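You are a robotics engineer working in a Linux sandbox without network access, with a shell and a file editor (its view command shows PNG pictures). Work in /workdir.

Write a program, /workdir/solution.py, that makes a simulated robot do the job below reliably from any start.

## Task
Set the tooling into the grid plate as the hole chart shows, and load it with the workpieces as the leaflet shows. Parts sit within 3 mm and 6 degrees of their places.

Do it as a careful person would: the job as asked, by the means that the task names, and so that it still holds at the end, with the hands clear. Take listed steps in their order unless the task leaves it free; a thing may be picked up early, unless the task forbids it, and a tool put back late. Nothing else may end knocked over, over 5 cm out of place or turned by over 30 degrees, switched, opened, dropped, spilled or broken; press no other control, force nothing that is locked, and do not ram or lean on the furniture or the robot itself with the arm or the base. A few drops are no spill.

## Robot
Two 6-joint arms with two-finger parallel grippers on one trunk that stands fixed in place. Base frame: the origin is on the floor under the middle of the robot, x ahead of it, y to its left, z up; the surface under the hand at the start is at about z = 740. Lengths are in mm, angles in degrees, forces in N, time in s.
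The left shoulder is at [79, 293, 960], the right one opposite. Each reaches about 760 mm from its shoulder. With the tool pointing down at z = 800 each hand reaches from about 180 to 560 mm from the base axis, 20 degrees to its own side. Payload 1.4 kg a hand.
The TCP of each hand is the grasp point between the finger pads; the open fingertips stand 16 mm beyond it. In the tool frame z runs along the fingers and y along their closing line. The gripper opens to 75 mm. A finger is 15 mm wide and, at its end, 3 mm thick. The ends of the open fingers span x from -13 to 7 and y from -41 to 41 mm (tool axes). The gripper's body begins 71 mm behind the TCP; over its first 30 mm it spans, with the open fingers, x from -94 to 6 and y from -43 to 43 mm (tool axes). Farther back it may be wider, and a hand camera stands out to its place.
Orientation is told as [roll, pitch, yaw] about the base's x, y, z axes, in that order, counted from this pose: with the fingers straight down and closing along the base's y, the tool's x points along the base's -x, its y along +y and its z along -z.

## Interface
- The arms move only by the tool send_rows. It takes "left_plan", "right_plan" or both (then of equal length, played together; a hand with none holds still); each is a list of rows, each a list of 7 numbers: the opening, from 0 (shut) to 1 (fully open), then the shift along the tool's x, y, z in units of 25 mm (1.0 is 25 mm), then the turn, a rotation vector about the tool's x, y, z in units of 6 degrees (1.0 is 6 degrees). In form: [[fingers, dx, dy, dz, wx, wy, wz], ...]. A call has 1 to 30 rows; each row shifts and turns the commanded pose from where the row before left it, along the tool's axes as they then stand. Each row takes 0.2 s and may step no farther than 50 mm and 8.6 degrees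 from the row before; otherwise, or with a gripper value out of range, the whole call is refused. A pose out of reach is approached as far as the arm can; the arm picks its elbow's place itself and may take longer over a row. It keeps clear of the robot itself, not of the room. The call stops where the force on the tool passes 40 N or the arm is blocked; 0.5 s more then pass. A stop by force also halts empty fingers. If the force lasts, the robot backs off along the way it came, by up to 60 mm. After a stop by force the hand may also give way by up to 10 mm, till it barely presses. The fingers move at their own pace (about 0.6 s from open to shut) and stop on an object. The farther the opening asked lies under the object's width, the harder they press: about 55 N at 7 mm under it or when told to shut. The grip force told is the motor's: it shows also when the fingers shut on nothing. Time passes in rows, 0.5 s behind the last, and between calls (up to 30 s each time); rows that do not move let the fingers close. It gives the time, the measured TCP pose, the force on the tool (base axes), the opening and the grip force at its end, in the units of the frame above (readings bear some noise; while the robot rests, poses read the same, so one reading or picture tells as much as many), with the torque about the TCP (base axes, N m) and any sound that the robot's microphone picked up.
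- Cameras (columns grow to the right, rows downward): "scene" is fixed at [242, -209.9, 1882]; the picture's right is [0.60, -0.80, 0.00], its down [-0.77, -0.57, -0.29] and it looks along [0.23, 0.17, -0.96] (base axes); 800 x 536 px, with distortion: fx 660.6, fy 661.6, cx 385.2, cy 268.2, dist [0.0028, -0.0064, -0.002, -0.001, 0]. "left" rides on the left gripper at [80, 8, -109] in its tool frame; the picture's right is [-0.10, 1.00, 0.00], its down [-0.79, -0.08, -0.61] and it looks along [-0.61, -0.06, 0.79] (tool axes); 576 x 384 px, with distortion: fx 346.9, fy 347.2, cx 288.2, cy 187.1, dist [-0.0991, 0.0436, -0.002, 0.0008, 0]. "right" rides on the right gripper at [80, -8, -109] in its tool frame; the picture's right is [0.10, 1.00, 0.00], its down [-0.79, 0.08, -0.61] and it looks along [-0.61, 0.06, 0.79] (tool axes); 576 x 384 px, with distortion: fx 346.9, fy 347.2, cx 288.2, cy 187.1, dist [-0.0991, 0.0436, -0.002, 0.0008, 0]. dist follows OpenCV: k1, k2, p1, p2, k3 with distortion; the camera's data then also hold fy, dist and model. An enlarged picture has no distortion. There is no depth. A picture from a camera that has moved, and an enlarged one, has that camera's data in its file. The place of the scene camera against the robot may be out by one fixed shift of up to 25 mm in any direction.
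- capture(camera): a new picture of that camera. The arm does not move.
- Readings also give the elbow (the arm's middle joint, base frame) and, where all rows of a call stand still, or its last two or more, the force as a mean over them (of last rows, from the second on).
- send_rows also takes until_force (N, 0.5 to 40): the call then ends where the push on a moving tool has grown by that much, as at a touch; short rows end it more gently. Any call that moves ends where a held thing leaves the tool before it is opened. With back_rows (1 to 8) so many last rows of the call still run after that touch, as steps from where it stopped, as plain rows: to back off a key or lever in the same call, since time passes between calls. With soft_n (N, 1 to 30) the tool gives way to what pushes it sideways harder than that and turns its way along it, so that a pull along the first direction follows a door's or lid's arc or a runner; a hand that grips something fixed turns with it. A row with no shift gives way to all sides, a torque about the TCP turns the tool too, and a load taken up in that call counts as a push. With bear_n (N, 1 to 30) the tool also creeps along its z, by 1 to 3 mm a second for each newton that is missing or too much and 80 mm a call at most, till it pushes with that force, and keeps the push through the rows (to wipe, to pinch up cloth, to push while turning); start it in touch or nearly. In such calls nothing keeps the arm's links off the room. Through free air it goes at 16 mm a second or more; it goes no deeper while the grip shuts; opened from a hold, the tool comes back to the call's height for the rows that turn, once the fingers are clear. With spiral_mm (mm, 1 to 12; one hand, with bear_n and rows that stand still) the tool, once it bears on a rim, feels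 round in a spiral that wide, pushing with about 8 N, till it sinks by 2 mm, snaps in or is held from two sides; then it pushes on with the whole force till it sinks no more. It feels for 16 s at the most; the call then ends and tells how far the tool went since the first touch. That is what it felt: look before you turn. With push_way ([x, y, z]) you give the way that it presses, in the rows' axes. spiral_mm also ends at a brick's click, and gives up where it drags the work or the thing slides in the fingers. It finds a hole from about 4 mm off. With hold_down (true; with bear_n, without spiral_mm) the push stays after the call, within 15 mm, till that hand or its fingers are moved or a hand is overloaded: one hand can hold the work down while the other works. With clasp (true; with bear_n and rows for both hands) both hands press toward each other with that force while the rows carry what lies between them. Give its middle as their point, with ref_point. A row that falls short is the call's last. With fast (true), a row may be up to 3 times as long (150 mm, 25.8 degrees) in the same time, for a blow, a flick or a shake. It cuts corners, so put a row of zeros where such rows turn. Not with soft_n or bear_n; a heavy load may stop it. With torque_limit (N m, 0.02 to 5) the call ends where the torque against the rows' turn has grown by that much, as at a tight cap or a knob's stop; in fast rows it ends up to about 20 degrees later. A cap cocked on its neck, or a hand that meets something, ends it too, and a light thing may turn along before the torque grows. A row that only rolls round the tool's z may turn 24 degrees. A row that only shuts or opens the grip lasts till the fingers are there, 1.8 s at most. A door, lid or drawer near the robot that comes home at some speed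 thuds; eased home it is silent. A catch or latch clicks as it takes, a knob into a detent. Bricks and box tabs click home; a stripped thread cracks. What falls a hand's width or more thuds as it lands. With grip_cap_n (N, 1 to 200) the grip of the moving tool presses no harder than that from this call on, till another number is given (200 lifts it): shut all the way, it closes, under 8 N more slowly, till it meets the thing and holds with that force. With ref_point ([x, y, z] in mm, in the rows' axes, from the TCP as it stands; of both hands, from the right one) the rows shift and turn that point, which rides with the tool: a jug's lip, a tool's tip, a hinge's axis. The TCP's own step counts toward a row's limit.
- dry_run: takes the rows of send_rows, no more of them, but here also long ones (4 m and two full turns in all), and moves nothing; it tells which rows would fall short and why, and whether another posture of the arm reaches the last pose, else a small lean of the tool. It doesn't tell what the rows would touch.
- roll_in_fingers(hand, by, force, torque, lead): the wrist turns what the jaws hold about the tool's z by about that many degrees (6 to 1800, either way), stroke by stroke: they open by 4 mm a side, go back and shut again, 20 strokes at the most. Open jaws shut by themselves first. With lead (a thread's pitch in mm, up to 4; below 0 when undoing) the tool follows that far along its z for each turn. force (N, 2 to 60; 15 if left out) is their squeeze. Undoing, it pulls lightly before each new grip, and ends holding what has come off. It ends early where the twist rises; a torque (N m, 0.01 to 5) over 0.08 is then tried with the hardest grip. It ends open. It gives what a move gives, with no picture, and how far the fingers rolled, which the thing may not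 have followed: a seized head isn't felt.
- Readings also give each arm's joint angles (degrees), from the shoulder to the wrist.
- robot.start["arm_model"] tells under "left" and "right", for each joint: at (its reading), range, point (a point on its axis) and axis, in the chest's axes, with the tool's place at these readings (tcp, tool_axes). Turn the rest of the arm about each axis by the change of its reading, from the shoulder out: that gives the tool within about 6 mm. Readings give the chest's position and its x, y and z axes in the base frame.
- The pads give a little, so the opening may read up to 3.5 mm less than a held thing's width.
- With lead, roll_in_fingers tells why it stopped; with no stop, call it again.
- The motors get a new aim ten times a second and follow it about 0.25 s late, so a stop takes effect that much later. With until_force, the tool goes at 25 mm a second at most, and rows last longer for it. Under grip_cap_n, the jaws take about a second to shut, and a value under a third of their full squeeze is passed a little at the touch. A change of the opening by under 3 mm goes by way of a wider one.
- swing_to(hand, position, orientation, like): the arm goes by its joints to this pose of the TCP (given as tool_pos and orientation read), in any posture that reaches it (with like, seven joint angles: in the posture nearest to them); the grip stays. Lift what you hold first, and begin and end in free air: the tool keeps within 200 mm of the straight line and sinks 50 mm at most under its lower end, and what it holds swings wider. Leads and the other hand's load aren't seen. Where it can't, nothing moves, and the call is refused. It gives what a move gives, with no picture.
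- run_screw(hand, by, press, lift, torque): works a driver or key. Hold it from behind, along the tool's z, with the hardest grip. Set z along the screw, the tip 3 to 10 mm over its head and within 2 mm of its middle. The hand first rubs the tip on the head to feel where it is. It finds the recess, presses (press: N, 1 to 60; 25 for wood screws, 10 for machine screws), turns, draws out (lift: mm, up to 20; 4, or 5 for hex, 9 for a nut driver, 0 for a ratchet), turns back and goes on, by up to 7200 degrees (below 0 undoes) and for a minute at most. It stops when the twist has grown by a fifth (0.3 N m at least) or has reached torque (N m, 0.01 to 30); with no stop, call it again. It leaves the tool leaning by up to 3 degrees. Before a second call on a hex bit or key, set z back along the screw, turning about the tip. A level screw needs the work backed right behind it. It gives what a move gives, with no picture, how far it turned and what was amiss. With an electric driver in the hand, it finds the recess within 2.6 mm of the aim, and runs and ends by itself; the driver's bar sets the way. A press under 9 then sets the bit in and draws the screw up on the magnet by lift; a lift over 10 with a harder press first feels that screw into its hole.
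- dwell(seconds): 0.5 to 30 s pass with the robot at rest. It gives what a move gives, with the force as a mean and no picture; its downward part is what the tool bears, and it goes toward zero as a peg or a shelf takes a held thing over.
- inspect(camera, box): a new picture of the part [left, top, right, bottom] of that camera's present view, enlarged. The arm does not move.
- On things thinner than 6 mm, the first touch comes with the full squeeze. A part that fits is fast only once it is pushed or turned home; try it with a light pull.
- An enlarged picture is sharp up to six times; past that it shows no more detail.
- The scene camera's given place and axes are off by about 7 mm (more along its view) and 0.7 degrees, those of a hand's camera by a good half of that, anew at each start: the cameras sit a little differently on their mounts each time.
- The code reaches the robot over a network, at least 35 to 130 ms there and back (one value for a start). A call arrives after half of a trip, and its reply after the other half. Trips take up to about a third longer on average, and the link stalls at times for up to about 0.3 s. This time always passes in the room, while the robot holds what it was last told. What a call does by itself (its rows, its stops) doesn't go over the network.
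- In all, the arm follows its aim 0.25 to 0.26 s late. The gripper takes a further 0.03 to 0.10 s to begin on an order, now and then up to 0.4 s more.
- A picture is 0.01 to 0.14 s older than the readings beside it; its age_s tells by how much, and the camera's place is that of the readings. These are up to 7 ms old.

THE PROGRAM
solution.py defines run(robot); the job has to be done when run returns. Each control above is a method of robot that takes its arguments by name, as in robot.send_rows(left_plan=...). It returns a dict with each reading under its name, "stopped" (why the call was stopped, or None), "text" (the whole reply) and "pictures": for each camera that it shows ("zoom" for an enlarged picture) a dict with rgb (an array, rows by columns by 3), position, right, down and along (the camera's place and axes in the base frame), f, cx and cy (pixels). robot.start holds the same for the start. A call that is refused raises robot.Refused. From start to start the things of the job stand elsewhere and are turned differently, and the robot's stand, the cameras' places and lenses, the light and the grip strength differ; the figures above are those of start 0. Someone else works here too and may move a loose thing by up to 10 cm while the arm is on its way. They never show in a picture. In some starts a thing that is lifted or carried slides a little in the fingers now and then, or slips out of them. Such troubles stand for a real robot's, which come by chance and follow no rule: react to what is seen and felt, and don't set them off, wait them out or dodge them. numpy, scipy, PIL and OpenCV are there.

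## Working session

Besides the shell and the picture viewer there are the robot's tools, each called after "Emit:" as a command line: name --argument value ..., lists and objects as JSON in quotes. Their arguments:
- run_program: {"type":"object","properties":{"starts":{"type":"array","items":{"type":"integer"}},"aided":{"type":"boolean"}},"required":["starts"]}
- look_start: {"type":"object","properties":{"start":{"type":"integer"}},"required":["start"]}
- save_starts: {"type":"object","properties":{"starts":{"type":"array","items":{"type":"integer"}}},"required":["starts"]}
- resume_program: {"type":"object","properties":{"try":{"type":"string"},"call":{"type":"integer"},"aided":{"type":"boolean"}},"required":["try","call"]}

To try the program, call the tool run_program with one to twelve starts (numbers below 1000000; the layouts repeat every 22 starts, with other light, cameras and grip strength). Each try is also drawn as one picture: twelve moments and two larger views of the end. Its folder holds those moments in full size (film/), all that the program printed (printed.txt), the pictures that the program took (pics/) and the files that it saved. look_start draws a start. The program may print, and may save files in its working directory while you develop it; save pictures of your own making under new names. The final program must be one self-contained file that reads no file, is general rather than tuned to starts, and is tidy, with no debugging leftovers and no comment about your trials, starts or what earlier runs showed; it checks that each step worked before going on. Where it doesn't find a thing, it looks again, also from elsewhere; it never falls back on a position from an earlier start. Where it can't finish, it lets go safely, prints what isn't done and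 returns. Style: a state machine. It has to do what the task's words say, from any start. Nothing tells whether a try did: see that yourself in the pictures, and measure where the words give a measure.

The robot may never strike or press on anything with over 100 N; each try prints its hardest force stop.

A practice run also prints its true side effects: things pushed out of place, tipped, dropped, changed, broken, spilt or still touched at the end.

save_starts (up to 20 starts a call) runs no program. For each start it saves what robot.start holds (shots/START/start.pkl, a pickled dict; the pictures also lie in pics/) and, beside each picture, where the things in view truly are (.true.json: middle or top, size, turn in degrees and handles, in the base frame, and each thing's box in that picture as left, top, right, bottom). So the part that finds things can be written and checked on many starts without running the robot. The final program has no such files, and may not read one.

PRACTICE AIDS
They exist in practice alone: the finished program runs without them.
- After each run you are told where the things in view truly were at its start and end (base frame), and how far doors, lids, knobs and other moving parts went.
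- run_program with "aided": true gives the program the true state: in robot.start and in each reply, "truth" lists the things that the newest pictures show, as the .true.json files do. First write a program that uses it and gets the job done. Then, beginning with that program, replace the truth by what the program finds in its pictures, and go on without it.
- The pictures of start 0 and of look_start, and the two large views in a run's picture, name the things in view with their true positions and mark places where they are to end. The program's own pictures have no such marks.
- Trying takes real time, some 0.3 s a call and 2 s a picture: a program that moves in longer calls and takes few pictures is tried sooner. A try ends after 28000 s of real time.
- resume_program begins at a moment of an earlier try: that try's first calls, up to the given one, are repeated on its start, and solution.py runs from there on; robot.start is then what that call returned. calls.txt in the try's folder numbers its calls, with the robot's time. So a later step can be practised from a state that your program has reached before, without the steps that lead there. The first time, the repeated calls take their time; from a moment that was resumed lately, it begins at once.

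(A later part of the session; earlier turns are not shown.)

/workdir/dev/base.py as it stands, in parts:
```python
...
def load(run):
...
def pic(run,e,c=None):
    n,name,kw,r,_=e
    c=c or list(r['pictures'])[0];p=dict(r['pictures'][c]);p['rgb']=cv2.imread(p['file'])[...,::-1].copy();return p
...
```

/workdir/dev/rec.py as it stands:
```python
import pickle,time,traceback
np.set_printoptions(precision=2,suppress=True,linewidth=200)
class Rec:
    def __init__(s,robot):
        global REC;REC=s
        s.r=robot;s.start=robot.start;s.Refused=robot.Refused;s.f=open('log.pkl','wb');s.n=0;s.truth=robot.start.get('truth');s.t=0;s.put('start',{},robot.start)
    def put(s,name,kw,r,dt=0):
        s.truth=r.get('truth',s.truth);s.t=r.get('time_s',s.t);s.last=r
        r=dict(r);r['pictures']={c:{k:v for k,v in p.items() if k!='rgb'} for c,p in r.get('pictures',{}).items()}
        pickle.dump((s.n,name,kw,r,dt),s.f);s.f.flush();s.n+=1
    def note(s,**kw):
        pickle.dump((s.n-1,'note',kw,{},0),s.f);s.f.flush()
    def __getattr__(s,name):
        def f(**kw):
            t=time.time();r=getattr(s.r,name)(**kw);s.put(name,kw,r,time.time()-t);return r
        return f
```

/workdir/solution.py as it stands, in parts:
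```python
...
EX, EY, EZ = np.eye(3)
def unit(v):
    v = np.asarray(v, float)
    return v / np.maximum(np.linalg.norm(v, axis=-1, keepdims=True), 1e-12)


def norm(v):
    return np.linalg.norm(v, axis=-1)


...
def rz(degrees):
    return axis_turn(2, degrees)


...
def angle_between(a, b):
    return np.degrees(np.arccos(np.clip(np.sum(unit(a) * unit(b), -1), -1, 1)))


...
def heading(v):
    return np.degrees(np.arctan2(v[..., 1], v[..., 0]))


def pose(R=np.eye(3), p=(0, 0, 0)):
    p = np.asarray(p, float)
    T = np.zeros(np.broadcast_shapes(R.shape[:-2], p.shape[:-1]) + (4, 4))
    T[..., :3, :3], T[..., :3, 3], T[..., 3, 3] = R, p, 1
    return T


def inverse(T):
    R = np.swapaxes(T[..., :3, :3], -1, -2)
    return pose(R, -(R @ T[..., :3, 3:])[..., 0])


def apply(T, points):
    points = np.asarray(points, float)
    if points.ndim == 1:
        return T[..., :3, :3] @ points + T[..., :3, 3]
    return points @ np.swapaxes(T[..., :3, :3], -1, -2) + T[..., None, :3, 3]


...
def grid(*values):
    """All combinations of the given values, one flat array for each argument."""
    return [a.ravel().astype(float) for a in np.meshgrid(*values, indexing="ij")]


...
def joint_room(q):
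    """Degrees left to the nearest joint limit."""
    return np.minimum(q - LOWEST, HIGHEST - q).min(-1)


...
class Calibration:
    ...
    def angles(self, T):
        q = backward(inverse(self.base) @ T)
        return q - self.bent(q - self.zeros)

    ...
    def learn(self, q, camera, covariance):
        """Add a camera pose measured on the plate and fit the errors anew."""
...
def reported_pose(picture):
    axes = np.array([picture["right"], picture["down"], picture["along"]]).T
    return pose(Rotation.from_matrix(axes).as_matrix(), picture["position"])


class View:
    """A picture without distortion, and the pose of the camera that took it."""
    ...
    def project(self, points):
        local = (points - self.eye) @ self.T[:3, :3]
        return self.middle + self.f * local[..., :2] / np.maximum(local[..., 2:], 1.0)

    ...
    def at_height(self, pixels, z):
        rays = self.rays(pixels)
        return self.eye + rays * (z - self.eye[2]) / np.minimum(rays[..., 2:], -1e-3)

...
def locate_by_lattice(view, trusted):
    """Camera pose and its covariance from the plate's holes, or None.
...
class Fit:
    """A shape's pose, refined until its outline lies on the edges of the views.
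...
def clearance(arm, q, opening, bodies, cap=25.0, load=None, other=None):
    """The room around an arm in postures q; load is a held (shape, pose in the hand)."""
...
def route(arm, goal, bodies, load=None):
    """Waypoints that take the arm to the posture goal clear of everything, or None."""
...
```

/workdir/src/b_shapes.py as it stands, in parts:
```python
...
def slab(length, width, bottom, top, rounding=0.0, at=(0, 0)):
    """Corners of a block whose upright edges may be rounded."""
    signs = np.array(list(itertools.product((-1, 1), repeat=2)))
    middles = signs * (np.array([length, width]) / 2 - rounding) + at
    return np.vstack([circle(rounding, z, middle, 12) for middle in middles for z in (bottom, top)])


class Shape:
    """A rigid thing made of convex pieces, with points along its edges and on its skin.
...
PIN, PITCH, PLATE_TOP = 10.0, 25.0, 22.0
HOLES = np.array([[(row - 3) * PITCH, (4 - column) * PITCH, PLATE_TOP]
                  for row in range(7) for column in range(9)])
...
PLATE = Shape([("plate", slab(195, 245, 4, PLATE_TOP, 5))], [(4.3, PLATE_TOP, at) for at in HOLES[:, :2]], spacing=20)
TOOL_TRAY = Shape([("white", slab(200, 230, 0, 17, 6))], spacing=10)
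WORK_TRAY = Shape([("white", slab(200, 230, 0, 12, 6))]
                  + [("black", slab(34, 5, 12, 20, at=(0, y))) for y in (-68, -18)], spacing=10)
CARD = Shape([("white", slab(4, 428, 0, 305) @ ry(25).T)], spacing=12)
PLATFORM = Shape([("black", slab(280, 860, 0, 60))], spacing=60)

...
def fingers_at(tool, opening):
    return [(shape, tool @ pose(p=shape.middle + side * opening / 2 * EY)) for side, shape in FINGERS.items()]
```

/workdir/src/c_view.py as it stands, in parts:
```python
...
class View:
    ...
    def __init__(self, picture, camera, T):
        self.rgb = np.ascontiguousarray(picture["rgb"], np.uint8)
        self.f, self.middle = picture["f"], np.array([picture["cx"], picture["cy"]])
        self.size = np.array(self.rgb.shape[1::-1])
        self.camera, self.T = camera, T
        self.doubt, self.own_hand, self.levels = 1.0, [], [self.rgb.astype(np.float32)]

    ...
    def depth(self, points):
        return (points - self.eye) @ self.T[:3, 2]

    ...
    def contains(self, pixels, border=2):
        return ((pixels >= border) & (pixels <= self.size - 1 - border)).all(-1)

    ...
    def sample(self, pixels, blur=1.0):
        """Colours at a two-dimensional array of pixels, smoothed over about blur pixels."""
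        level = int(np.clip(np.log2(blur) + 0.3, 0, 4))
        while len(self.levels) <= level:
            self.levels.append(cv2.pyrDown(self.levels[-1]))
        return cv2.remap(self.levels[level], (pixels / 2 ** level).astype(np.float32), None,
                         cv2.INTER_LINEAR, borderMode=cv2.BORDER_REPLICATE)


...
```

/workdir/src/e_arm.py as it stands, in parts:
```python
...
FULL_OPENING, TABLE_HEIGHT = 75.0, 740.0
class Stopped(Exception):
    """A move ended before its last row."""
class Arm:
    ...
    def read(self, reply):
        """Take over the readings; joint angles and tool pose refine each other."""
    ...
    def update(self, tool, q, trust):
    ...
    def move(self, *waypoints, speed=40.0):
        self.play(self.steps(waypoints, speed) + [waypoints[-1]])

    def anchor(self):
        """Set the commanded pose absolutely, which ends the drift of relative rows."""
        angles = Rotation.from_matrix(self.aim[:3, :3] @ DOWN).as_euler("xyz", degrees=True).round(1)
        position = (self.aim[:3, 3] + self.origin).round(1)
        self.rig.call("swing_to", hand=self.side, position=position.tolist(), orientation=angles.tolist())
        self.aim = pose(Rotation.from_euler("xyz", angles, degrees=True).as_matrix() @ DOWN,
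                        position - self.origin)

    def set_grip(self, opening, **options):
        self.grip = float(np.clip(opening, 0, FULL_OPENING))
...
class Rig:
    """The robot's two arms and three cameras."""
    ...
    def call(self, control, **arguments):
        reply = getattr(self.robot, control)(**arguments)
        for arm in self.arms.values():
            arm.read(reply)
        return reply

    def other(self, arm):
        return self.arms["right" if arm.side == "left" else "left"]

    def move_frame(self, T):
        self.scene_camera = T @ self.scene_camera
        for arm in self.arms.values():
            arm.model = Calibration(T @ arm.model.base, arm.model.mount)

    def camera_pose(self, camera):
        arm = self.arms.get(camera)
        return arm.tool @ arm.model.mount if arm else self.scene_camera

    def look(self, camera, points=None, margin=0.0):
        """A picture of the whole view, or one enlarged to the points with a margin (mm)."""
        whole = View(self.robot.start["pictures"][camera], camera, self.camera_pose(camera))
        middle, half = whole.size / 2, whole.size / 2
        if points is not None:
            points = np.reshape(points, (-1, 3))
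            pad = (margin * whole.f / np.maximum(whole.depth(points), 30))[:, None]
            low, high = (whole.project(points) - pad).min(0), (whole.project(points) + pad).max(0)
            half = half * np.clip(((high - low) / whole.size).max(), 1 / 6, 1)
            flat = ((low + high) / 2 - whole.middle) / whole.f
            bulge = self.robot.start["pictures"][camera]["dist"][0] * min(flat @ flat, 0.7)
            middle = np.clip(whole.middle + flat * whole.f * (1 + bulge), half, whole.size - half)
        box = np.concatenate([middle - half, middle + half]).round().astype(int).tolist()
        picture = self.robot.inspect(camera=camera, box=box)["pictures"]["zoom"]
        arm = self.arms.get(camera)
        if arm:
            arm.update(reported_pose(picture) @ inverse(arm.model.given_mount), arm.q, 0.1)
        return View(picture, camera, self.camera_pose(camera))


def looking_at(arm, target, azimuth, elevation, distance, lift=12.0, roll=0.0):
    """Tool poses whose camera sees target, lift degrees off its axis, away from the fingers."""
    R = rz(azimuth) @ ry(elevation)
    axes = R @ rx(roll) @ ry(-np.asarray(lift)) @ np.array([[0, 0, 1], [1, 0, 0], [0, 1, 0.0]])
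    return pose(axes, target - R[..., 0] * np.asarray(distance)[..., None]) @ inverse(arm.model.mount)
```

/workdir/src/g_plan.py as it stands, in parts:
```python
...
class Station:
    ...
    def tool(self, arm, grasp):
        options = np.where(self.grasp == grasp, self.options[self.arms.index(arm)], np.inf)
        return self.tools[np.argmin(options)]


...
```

```bash
cd /workdir
cat > src/h_cell.py <<'E'
from g_plan import *  # dev
# ---------------------------------------------------- the table and looking at it

CLUTTER = Shape([("black", slab(3000, 3000, 0, 55))], spacing=500)
TRUNK = Shape([("black", slab(160, 160, 0, 700))], spacing=100)


def standing(shape, x=0.0, y=0.0, yaw=0.0):
    """A body whose own coordinates have their origin on the table at x, y."""
    return shape, pose(rz(yaw), [x, y, 0]) @ pose(p=shape.middle)


class Part:
    """A part of the job, where it was last seen."""

    def __init__(self, kind, T):
        self.kind, self.T, self.failures = kind, T, 0

    @property
    def body(self):
        return self.kind.shape, self.T


class Cell:
    """What is known of the table, and the arms' travel and looks over it."""

    def __init__(self, robot):
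        self.rig, self.random = Rig(robot), np.random.default_rng(0)
        self.arms = list(self.rig.arms.values())
        self.fixtures, self.parts = {}, []

    @property
    def trunk(self):
        left, right = (arm.model.base[:3, 3] * [1, 1, 0] for arm in self.arms)
        return pose(rz(heading(left - right) - 90), (left + right) / 2) @ pose(p=-self.arms[0].origin * EX)

    def things(self, without=None):
        return list(self.fixtures.values()) + [part.body for part in self.parts if part is not without]

    def obstacles(self, without=None):
        robot = [standing(PLATFORM, 40), standing(TRUNK)]
        return self.things(without) + [(shape, self.trunk @ T) for shape, T in robot]

    def go(self, arm, q, without=None, load=None, wary=False):
        """Travel to a posture; a wary arm keeps above anything that might lie about unseen."""
        waypoints = route(arm, q, self.obstacles(without) + wary * [standing(CLUTTER)], load)
        if waypoints is None:
            raise Stopped("there is no free way")
        arm.move(*waypoints, speed=25.0 if load else 40.0)

    def park(self, arm):
        if abs(arm.commanded - arm.parked).max() > 3:
            self.go(arm, arm.parked, wary=True)

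    def take_post(self, arm, q):
        """Bring a hand's camera to rest in a posture; tells whether it got there."""
        self.park(self.rig.other(arm))
        arm.grip = FULL_OPENING
        try:
            self.go(arm, q, wary=True)
        except Stopped as stop:
            print("post", stop, q)  # dev
            arm.anchor()
            return False
        return True

    def posts(self, arm, tools, margin):
        """Of the tool poses, the postures that are within reach and clear, and their indices."""
        q = arm.model.angles(tools)
        chosen = np.flatnonzero((joint_room(q) > 2) & (q[:, 2] > -50) & (abs(q[:, 0]) < 75))
        room = clearance(arm, q[chosen], FULL_OPENING, self.obstacles() + [standing(CLUTTER)], margin)
        return q[chosen[room >= margin]], chosen[room >= margin]

    def views_for_plate(self):
        """Pictures that may show the plate: from the scene camera first, then from the hands."""
        for half, y in itertools.product((200, 140), (0, 150, -150, 280, -280)):
            yield self.rig.look("scene", slab(1.5 * half, 2 * half, 0, PLATE_TOP, at=(550, y)))
        for y, x in itertools.product((120, -120, 300, -300), range(440, 700, 40)):
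            arm, target = self.arms[y < 0], np.array([x, y, PLATE_TOP])
            tools = looking_at(arm, target, heading(target - arm.model.base[:3, 3]), np.arange(65, 35, -5), 480)
            postures = self.posts(arm, tools[tools[:, 0, 3] < 440], 40)[0]
            if len(postures) and self.take_post(arm, postures[0]):
                yield self.rig.look(arm.side)

    def find_plate(self):
        """Move the frame of reference onto the plate."""
        for view in self.views_for_plate():
            given = view.T
            if locate_by_lattice(view, trusted=False):
                middle, yaw = view.project(PLATE_TOP * EZ), heading((given @ inverse(view.T))[:3, 0])
                view.T = given
                self.rig.move_frame(inverse(pose(rz(yaw), view.at_height(middle, PLATE_TOP) * [1, 1, 0])))
                self.fixtures = {"plate": standing(PLATE), "tool tray": standing(TOOL_TRAY, 0, 272),
                                 "work tray": standing(WORK_TRAY, 0, -272),
                                 "chart": standing(CARD, 115, 230), "leaflet": standing(CARD, 115, -230)}
                return True
        return False

    def calibrate(self, arm, wanted=12):
        """Look at the plate from postures that differ as much as possible."""
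        azimuth, elevation, distance, lift, roll = grid(range(-110, 111, 10), range(35, 76, 10),
                                                        (200, 260, 320, 400, 480), (5, 14), (-30, 0, 30))
        visited = []
        while len(arm.model.samples) < wanted and len(visited) < 2 * wanted:
            known = len(arm.model.samples)
            tools = looking_at(arm, PLATE_TOP * EZ, azimuth, elevation, distance, lift, roll)
            if known < 2:
                tools = tools[(distance >= 320) & (lift > 10) & (roll == 0)]
            q = self.posts(arm, tools, 45 if known < 4 else 25)[0]
            novelty = (norm((q[:, None] - visited) * [1.5, 1, 1, 1, 1, 0.7]).min(1) if visited
                       else -norm(q[:, 4:]))
            visited.append(q[np.argmax(novelty)])
            if self.take_post(arm, visited[-1]):
                view = self.rig.look(arm.side, HOLES, 50 if known < 4 else 20)
                measured = locate_by_lattice(view, trusted=known >= 4)
                if measured:
                    arm.model.learn(arm.q + arm.slack, *measured)
        print("calibrated", len(arm.model.samples), len(visited))  # dev
        return len(arm.model.samples) >= wanted * 2 // 3

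    def table_points(self, step):
        """Points of the table where a part could lie within reach."""
        x, y = grid(np.arange(-440, 201, step), np.arange(-680, 681, step))
        points = np.column_stack([x, y, 0 * x])
        reach = np.min([norm(points[:, :2] - arm.model.base[:2, 3]) for arm in self.arms], 0)
        return points[(apply(inverse(self.trunk), points)[:, 0] > 190) & (reach < 760)]

    def survey(self, points):
        """Pictures that show each of the points from several sides."""
        options = []
        for arm in self.arms:
            bearing, reach, height, skew, elevation = grid(range(-70, 71, 14), (170, 260, 350, 440),
                                                           (290, 400), (-45, 0, 45), (55, 68, 81))
            bearing += self.random.uniform(-7, 7)
            eyes = (arm.model.base[:3, 3] * [1, 1, 0] + rz(bearing)[..., 0] * reach[:, None]
                    + height[:, None] * EZ)
            tools = looking_at(arm, eyes, bearing + skew, elevation, 0, 16)
            options += [(arm, q) for q in self.posts(arm, tools, 30)[0]]
        cameras = np.array([arm.model.tool(q) @ arm.model.mount for arm, q in options])
        local, sight = apply(inverse(cameras), points), cameras[:, None, :3, 3] - points
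        flat = local[..., :2] / np.maximum(local[..., 2:], 1)
        worth = (abs(flat[..., 0]) < 0.78) & (abs(flat[..., 1] + 0.31) < 0.19) & (unit(sight)[..., 2] > 0.66)
        worth = worth * np.minimum(420 / norm(sight), 1) ** 2
        need, chosen = np.ones(len(points)), []
        while len(chosen) < 30 and (worth @ need).max() > 0.006 * len(points):
            best = np.argmax(worth @ need)
            chosen.append(options[best])
            need = np.maximum(need * (1 - 0.5 * worth[best]) - 0.1 * worth[best], 0)
            worth *= np.where(worth[best] > 0, np.minimum(angle_between(sight, sight[best]) / 25, 1), 1)
        views = []
        for arm, q in sorted(chosen, key=lambda option: (option[0].sign, option[0].sign * option[1][0])):
            if self.take_post(arm, q):
                views += [self.rig.inspect(arm.side, box) for box in ([0, 0, 0.52, 0.52], [0.48, 0, 1, 0.52])]
        return views
E
python - <<'E'
s=open('/workdir/src/e_arm.py').read()
s=s.replace('''        box = np.concatenate([middle - half, middle + half]).round().astype(int).tolist()
        picture = self.robot.inspect(camera=camera, box=box)["pictures"]["zoom"]
        arm = self.arms.get(camera)
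        if arm:
            arm.update(reported_pose(picture) @ inverse(arm.model.given_mount), arm.q, 0.1)
        return View(picture, camera, self.camera_pose(camera))
''','''        return self.inspect(camera, np.ravel([middle - half, middle + half] / whole.size))

    def inspect(self, camera, shares):
        """An enlarged picture of a box that is given in shares of the whole view."""
        size = self.robot.start["pictures"][camera]["rgb"].shape[1::-1]
        box = np.round(np.multiply(shares, 2 * size)).astype(int).tolist()
        picture = self.robot.inspect(camera=camera, box=box)["pictures"]["zoom"]
        arm = self.arms.get(camera)
        if arm:
            arm.update(reported_pose(picture) @ inverse(arm.model.given_mount), arm.q, 0.1)
        view = View(picture, camera, self.camera_pose(camera))
        view.own_hand = fingers_at(arm.tool, arm.opening + 0.6) if arm else []
        REC.note(view=view.T, tag=REC.tag, tool=arm and arm.tool, op=arm and arm.opening)  # dev
        return view
''')
s=s.replace('''        self.rig.call("swing_to", hand=self.side, position=position.tolist(), orientation=angles.tolist())
''','''        try:
            self.rig.call("swing_to", hand=self.side, position=position.tolist(), orientation=angles.tolist())
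        except self.rig.robot.Refused:
            return
''')
open('/workdir/src/e_arm.py','w').write(s)
s=open('/workdir/src/b_shapes.py').read()
s=s.replace('slab(280, 860, 0, 60)','slab(280, 860, 85, 160)')
open('/workdir/src/b_shapes.py','w').write(s)
s=open('/workdir/dev/rec.py').read()
s=s.replace("global REC;REC=s","global REC;REC=s;s.tag=''")
open('/workdir/dev/rec.py','w').write(s)
E
cat > dev/build.sh <<'E'
#!/bin/bash
# usage: [FINAL=1] build.sh file...   (concatenate; '# dev' imports always dropped, other '# dev' lines only if FINAL)
cd /workdir; pat='^from .*  # dev$'; [ -n "$FINAL" ] && pat='  # dev$'
for f in "$@"; do grep -v "$pat" $f; echo; echo; done | head -n -2 > solution.py; python -m py_compile solution.py
E
cat > dev/e11.py <<'E'
def run(robot):
    c=Cell(Rec(robot))
    for a in c.arms: a.move(a.parked)
    print(c.find_plate(),[c.calibrate(a) for a in c.arms],REC.t,time.process_time())
    REC.note(tag='models',m={a.side:dict(a.model.__dict__) for a in c.arms})
    REC.tag='survey';V=c.survey(c.table_points(30));print(len(V),REC.t,time.process_time())
E
dev/build.sh src/[a-h]_*.py dev/rec.py dev/e11.py
```

```text
(no output)
```

Emit:
run_program --starts '[44]' --aided true

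```text
start 44: the program ran to its end; ended at 185 s after 143 calls; force stops 0; side effects: none; picture: runs/015_start44/film.png
truly, at the start (base frame, mm): vee block middle [453.0, 326.0, 758.0], turned 84.0 degrees; vee block middle [660.0, 42.0, 758.0], turned 180.0 degrees; stepped shaft middle [639.0, -526.0, 752.0], turned -106.0 degrees; support stud middle [246.0, 147.0, 756.0], turned 112.0 degrees; support stud middle [307.0, 80.0, 756.0], turned 170.0 degrees; support stud middle [518.0, 286.0, 746.0], turned 179.0 degrees; support stud middle [293.0, 210.0, 756.0], turned 112.0 degrees; blank nameplate middle [522.0, -437.0, 761.0], turned -90.0 degrees; ring mandrel middle [550.0, 10.0, 757.0], turned -127.0 degrees; brass bearing ring middle [378.0, -422.0, 747.0], turned 98.0 degrees; ring mandrel middle [645.0, -51.0, 757.0], turned 75.0 degrees; black bearing ring middle [551.0, -545.0, 747.0], turned 180.0 degrees; knob nest middle [395.0, 11.0, 752.0], turned 6.0 degrees; green knob middle [469.0, -429.0, 762.0], turned -118.0 degrees; blue knob middle [392.0, -291.0, 752.0], turned -87.0 degrees; orange knob middle [399.0, -65.0, 750.0], turned -79.0 degrees
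truly, at the end (base frame, mm): vee block middle [453.0, 326.0, 758.0], turned 84.0 degrees; vee block middle [660.0, 42.0, 758.0], turned 180.0 degrees; stepped shaft middle [639.0, -526.0, 752.0], turned -106.0 degrees; support stud middle [246.0, 147.0, 756.0], turned 112.0 degrees; support stud middle [307.0, 80.0, 756.0], turned 170.0 degrees; support stud middle [518.0, 286.0, 746.0], turned 179.0 degrees; support stud middle [293.0, 210.0, 756.0], turned 112.0 degrees; blank nameplate middle [522.0, -437.0, 761.0], turned -90.0 degrees; ring mandrel middle [550.0, 10.0, 757.0], turned -127.0 degrees; brass bearing ring middle [378.0, -422.0, 747.0], turned 98.0 degrees; ring mandrel middle [645.0, -51.0, 757.0], turned 75.0 degrees; black bearing ring middle [551.0, -545.0, 747.0], turned 180.0 degrees; knob nest middle [395.0, 11.0, 752.0], turned 6.0 degrees; green knob middle [469.0, -429.0, 762.0], turned -118.0 degrees; blue knob middle [392.0, -291.0, 752.0], turned -87.0 degrees; orange knob middle [399.0, -65.0, 750.0], turned -79.0 degrees
calibrated 12 12
calibrated 12 12
True [True, True] 104.3 6.0008253
60 184.5 10.095230518
```

```bash
cd /workdir && cat >> dev/ld.py <<'E'
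def views(run,tags=None):
    L=base.load(run);out=[];last=None
    for e in L:
        if e[1]=='inspect': last=e
        if e[1]=='note' and 'view' in e[2] and (tags is None or e[2].get('tag') in tags):
            v=View(base.pic(run,last),last[2]['camera'],e[2]['view']);v.note=n=e[2];v.n=last[0];out.append(v)
            if n.get('tool') is not None: v.own_hand=fingers_at(n['tool'],n['op']+.6)
    return out
E
sed -i 's/1.0, \[\], \[self.rgb.astype(np.float32)\]/1.0, [], [self.rgb]/; s/cv2.INTER_LINEAR, borderMode=cv2.BORDER_REPLICATE)/cv2.INTER_LINEAR, borderMode=cv2.BORDER_REPLICATE).astype(np.float32)/' src/c_view.py
python - <<'E'
import sys;sys.path[:0]=['dev']
from ld import *
V=views('runs/015_start44',('survey',))
x,y=np.meshgrid(np.arange(260,-440,-1.),np.arange(750,-750,-1.),indexing='ij');P=np.stack([x,y,0*x],-1)
S=np.zeros(P.shape);N=np.zeros(x.shape)
for v in V:
    px=v.project(P);m=v.contains(px)&(v.depth(P)>50);S+=v.sample(px)*m[...,None];N+=m
im=(S/np.maximum(N,1)[...,None]).astype(np.uint8)
row=np.hstack([cv2.resize(V[k].rgb[::-1,::-1],(375,250)) for k in(10,21,34,47)])
cv2.imwrite('/tmp/m.png',np.vstack([im,row])[...,::-1]);print(N[50::100,50::100].astype(int))
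E
```

```text
[[ 2  5  5  5  6  6  8  5  4  7  5  5  3  2  1]
 [ 5  5  6  9  9  8  9  8  6  6  8  7  5  4  1]
 [ 5  5  8  8 10  9  9 10  9  6  8 10  6  6  4]
 [ 3  3  6  6  7  8  8  5  9  8  6  9  7  7  5]
 [ 3  4  6  5  6  7  5  7  6  8  6  4  6  6  4]
 [ 5  5  5  5  4  2  4  4  3  3  4  3  4  4  3]
 [ 1  1  1  1  0  1  1  1  1  1  1  1  0  1  2]]
```

View /tmp/m.png

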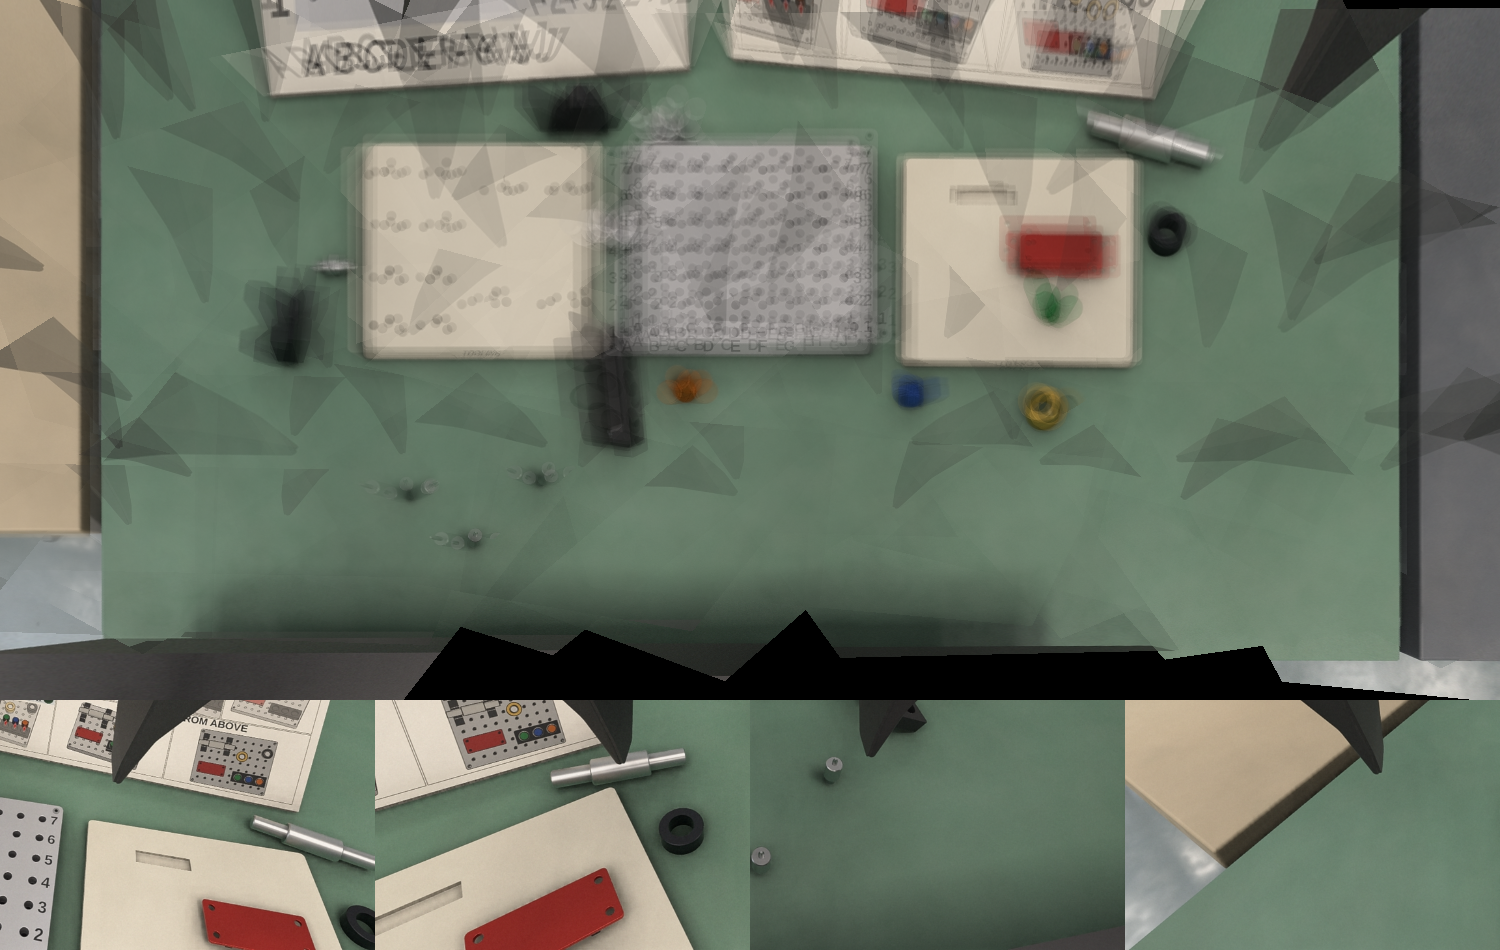

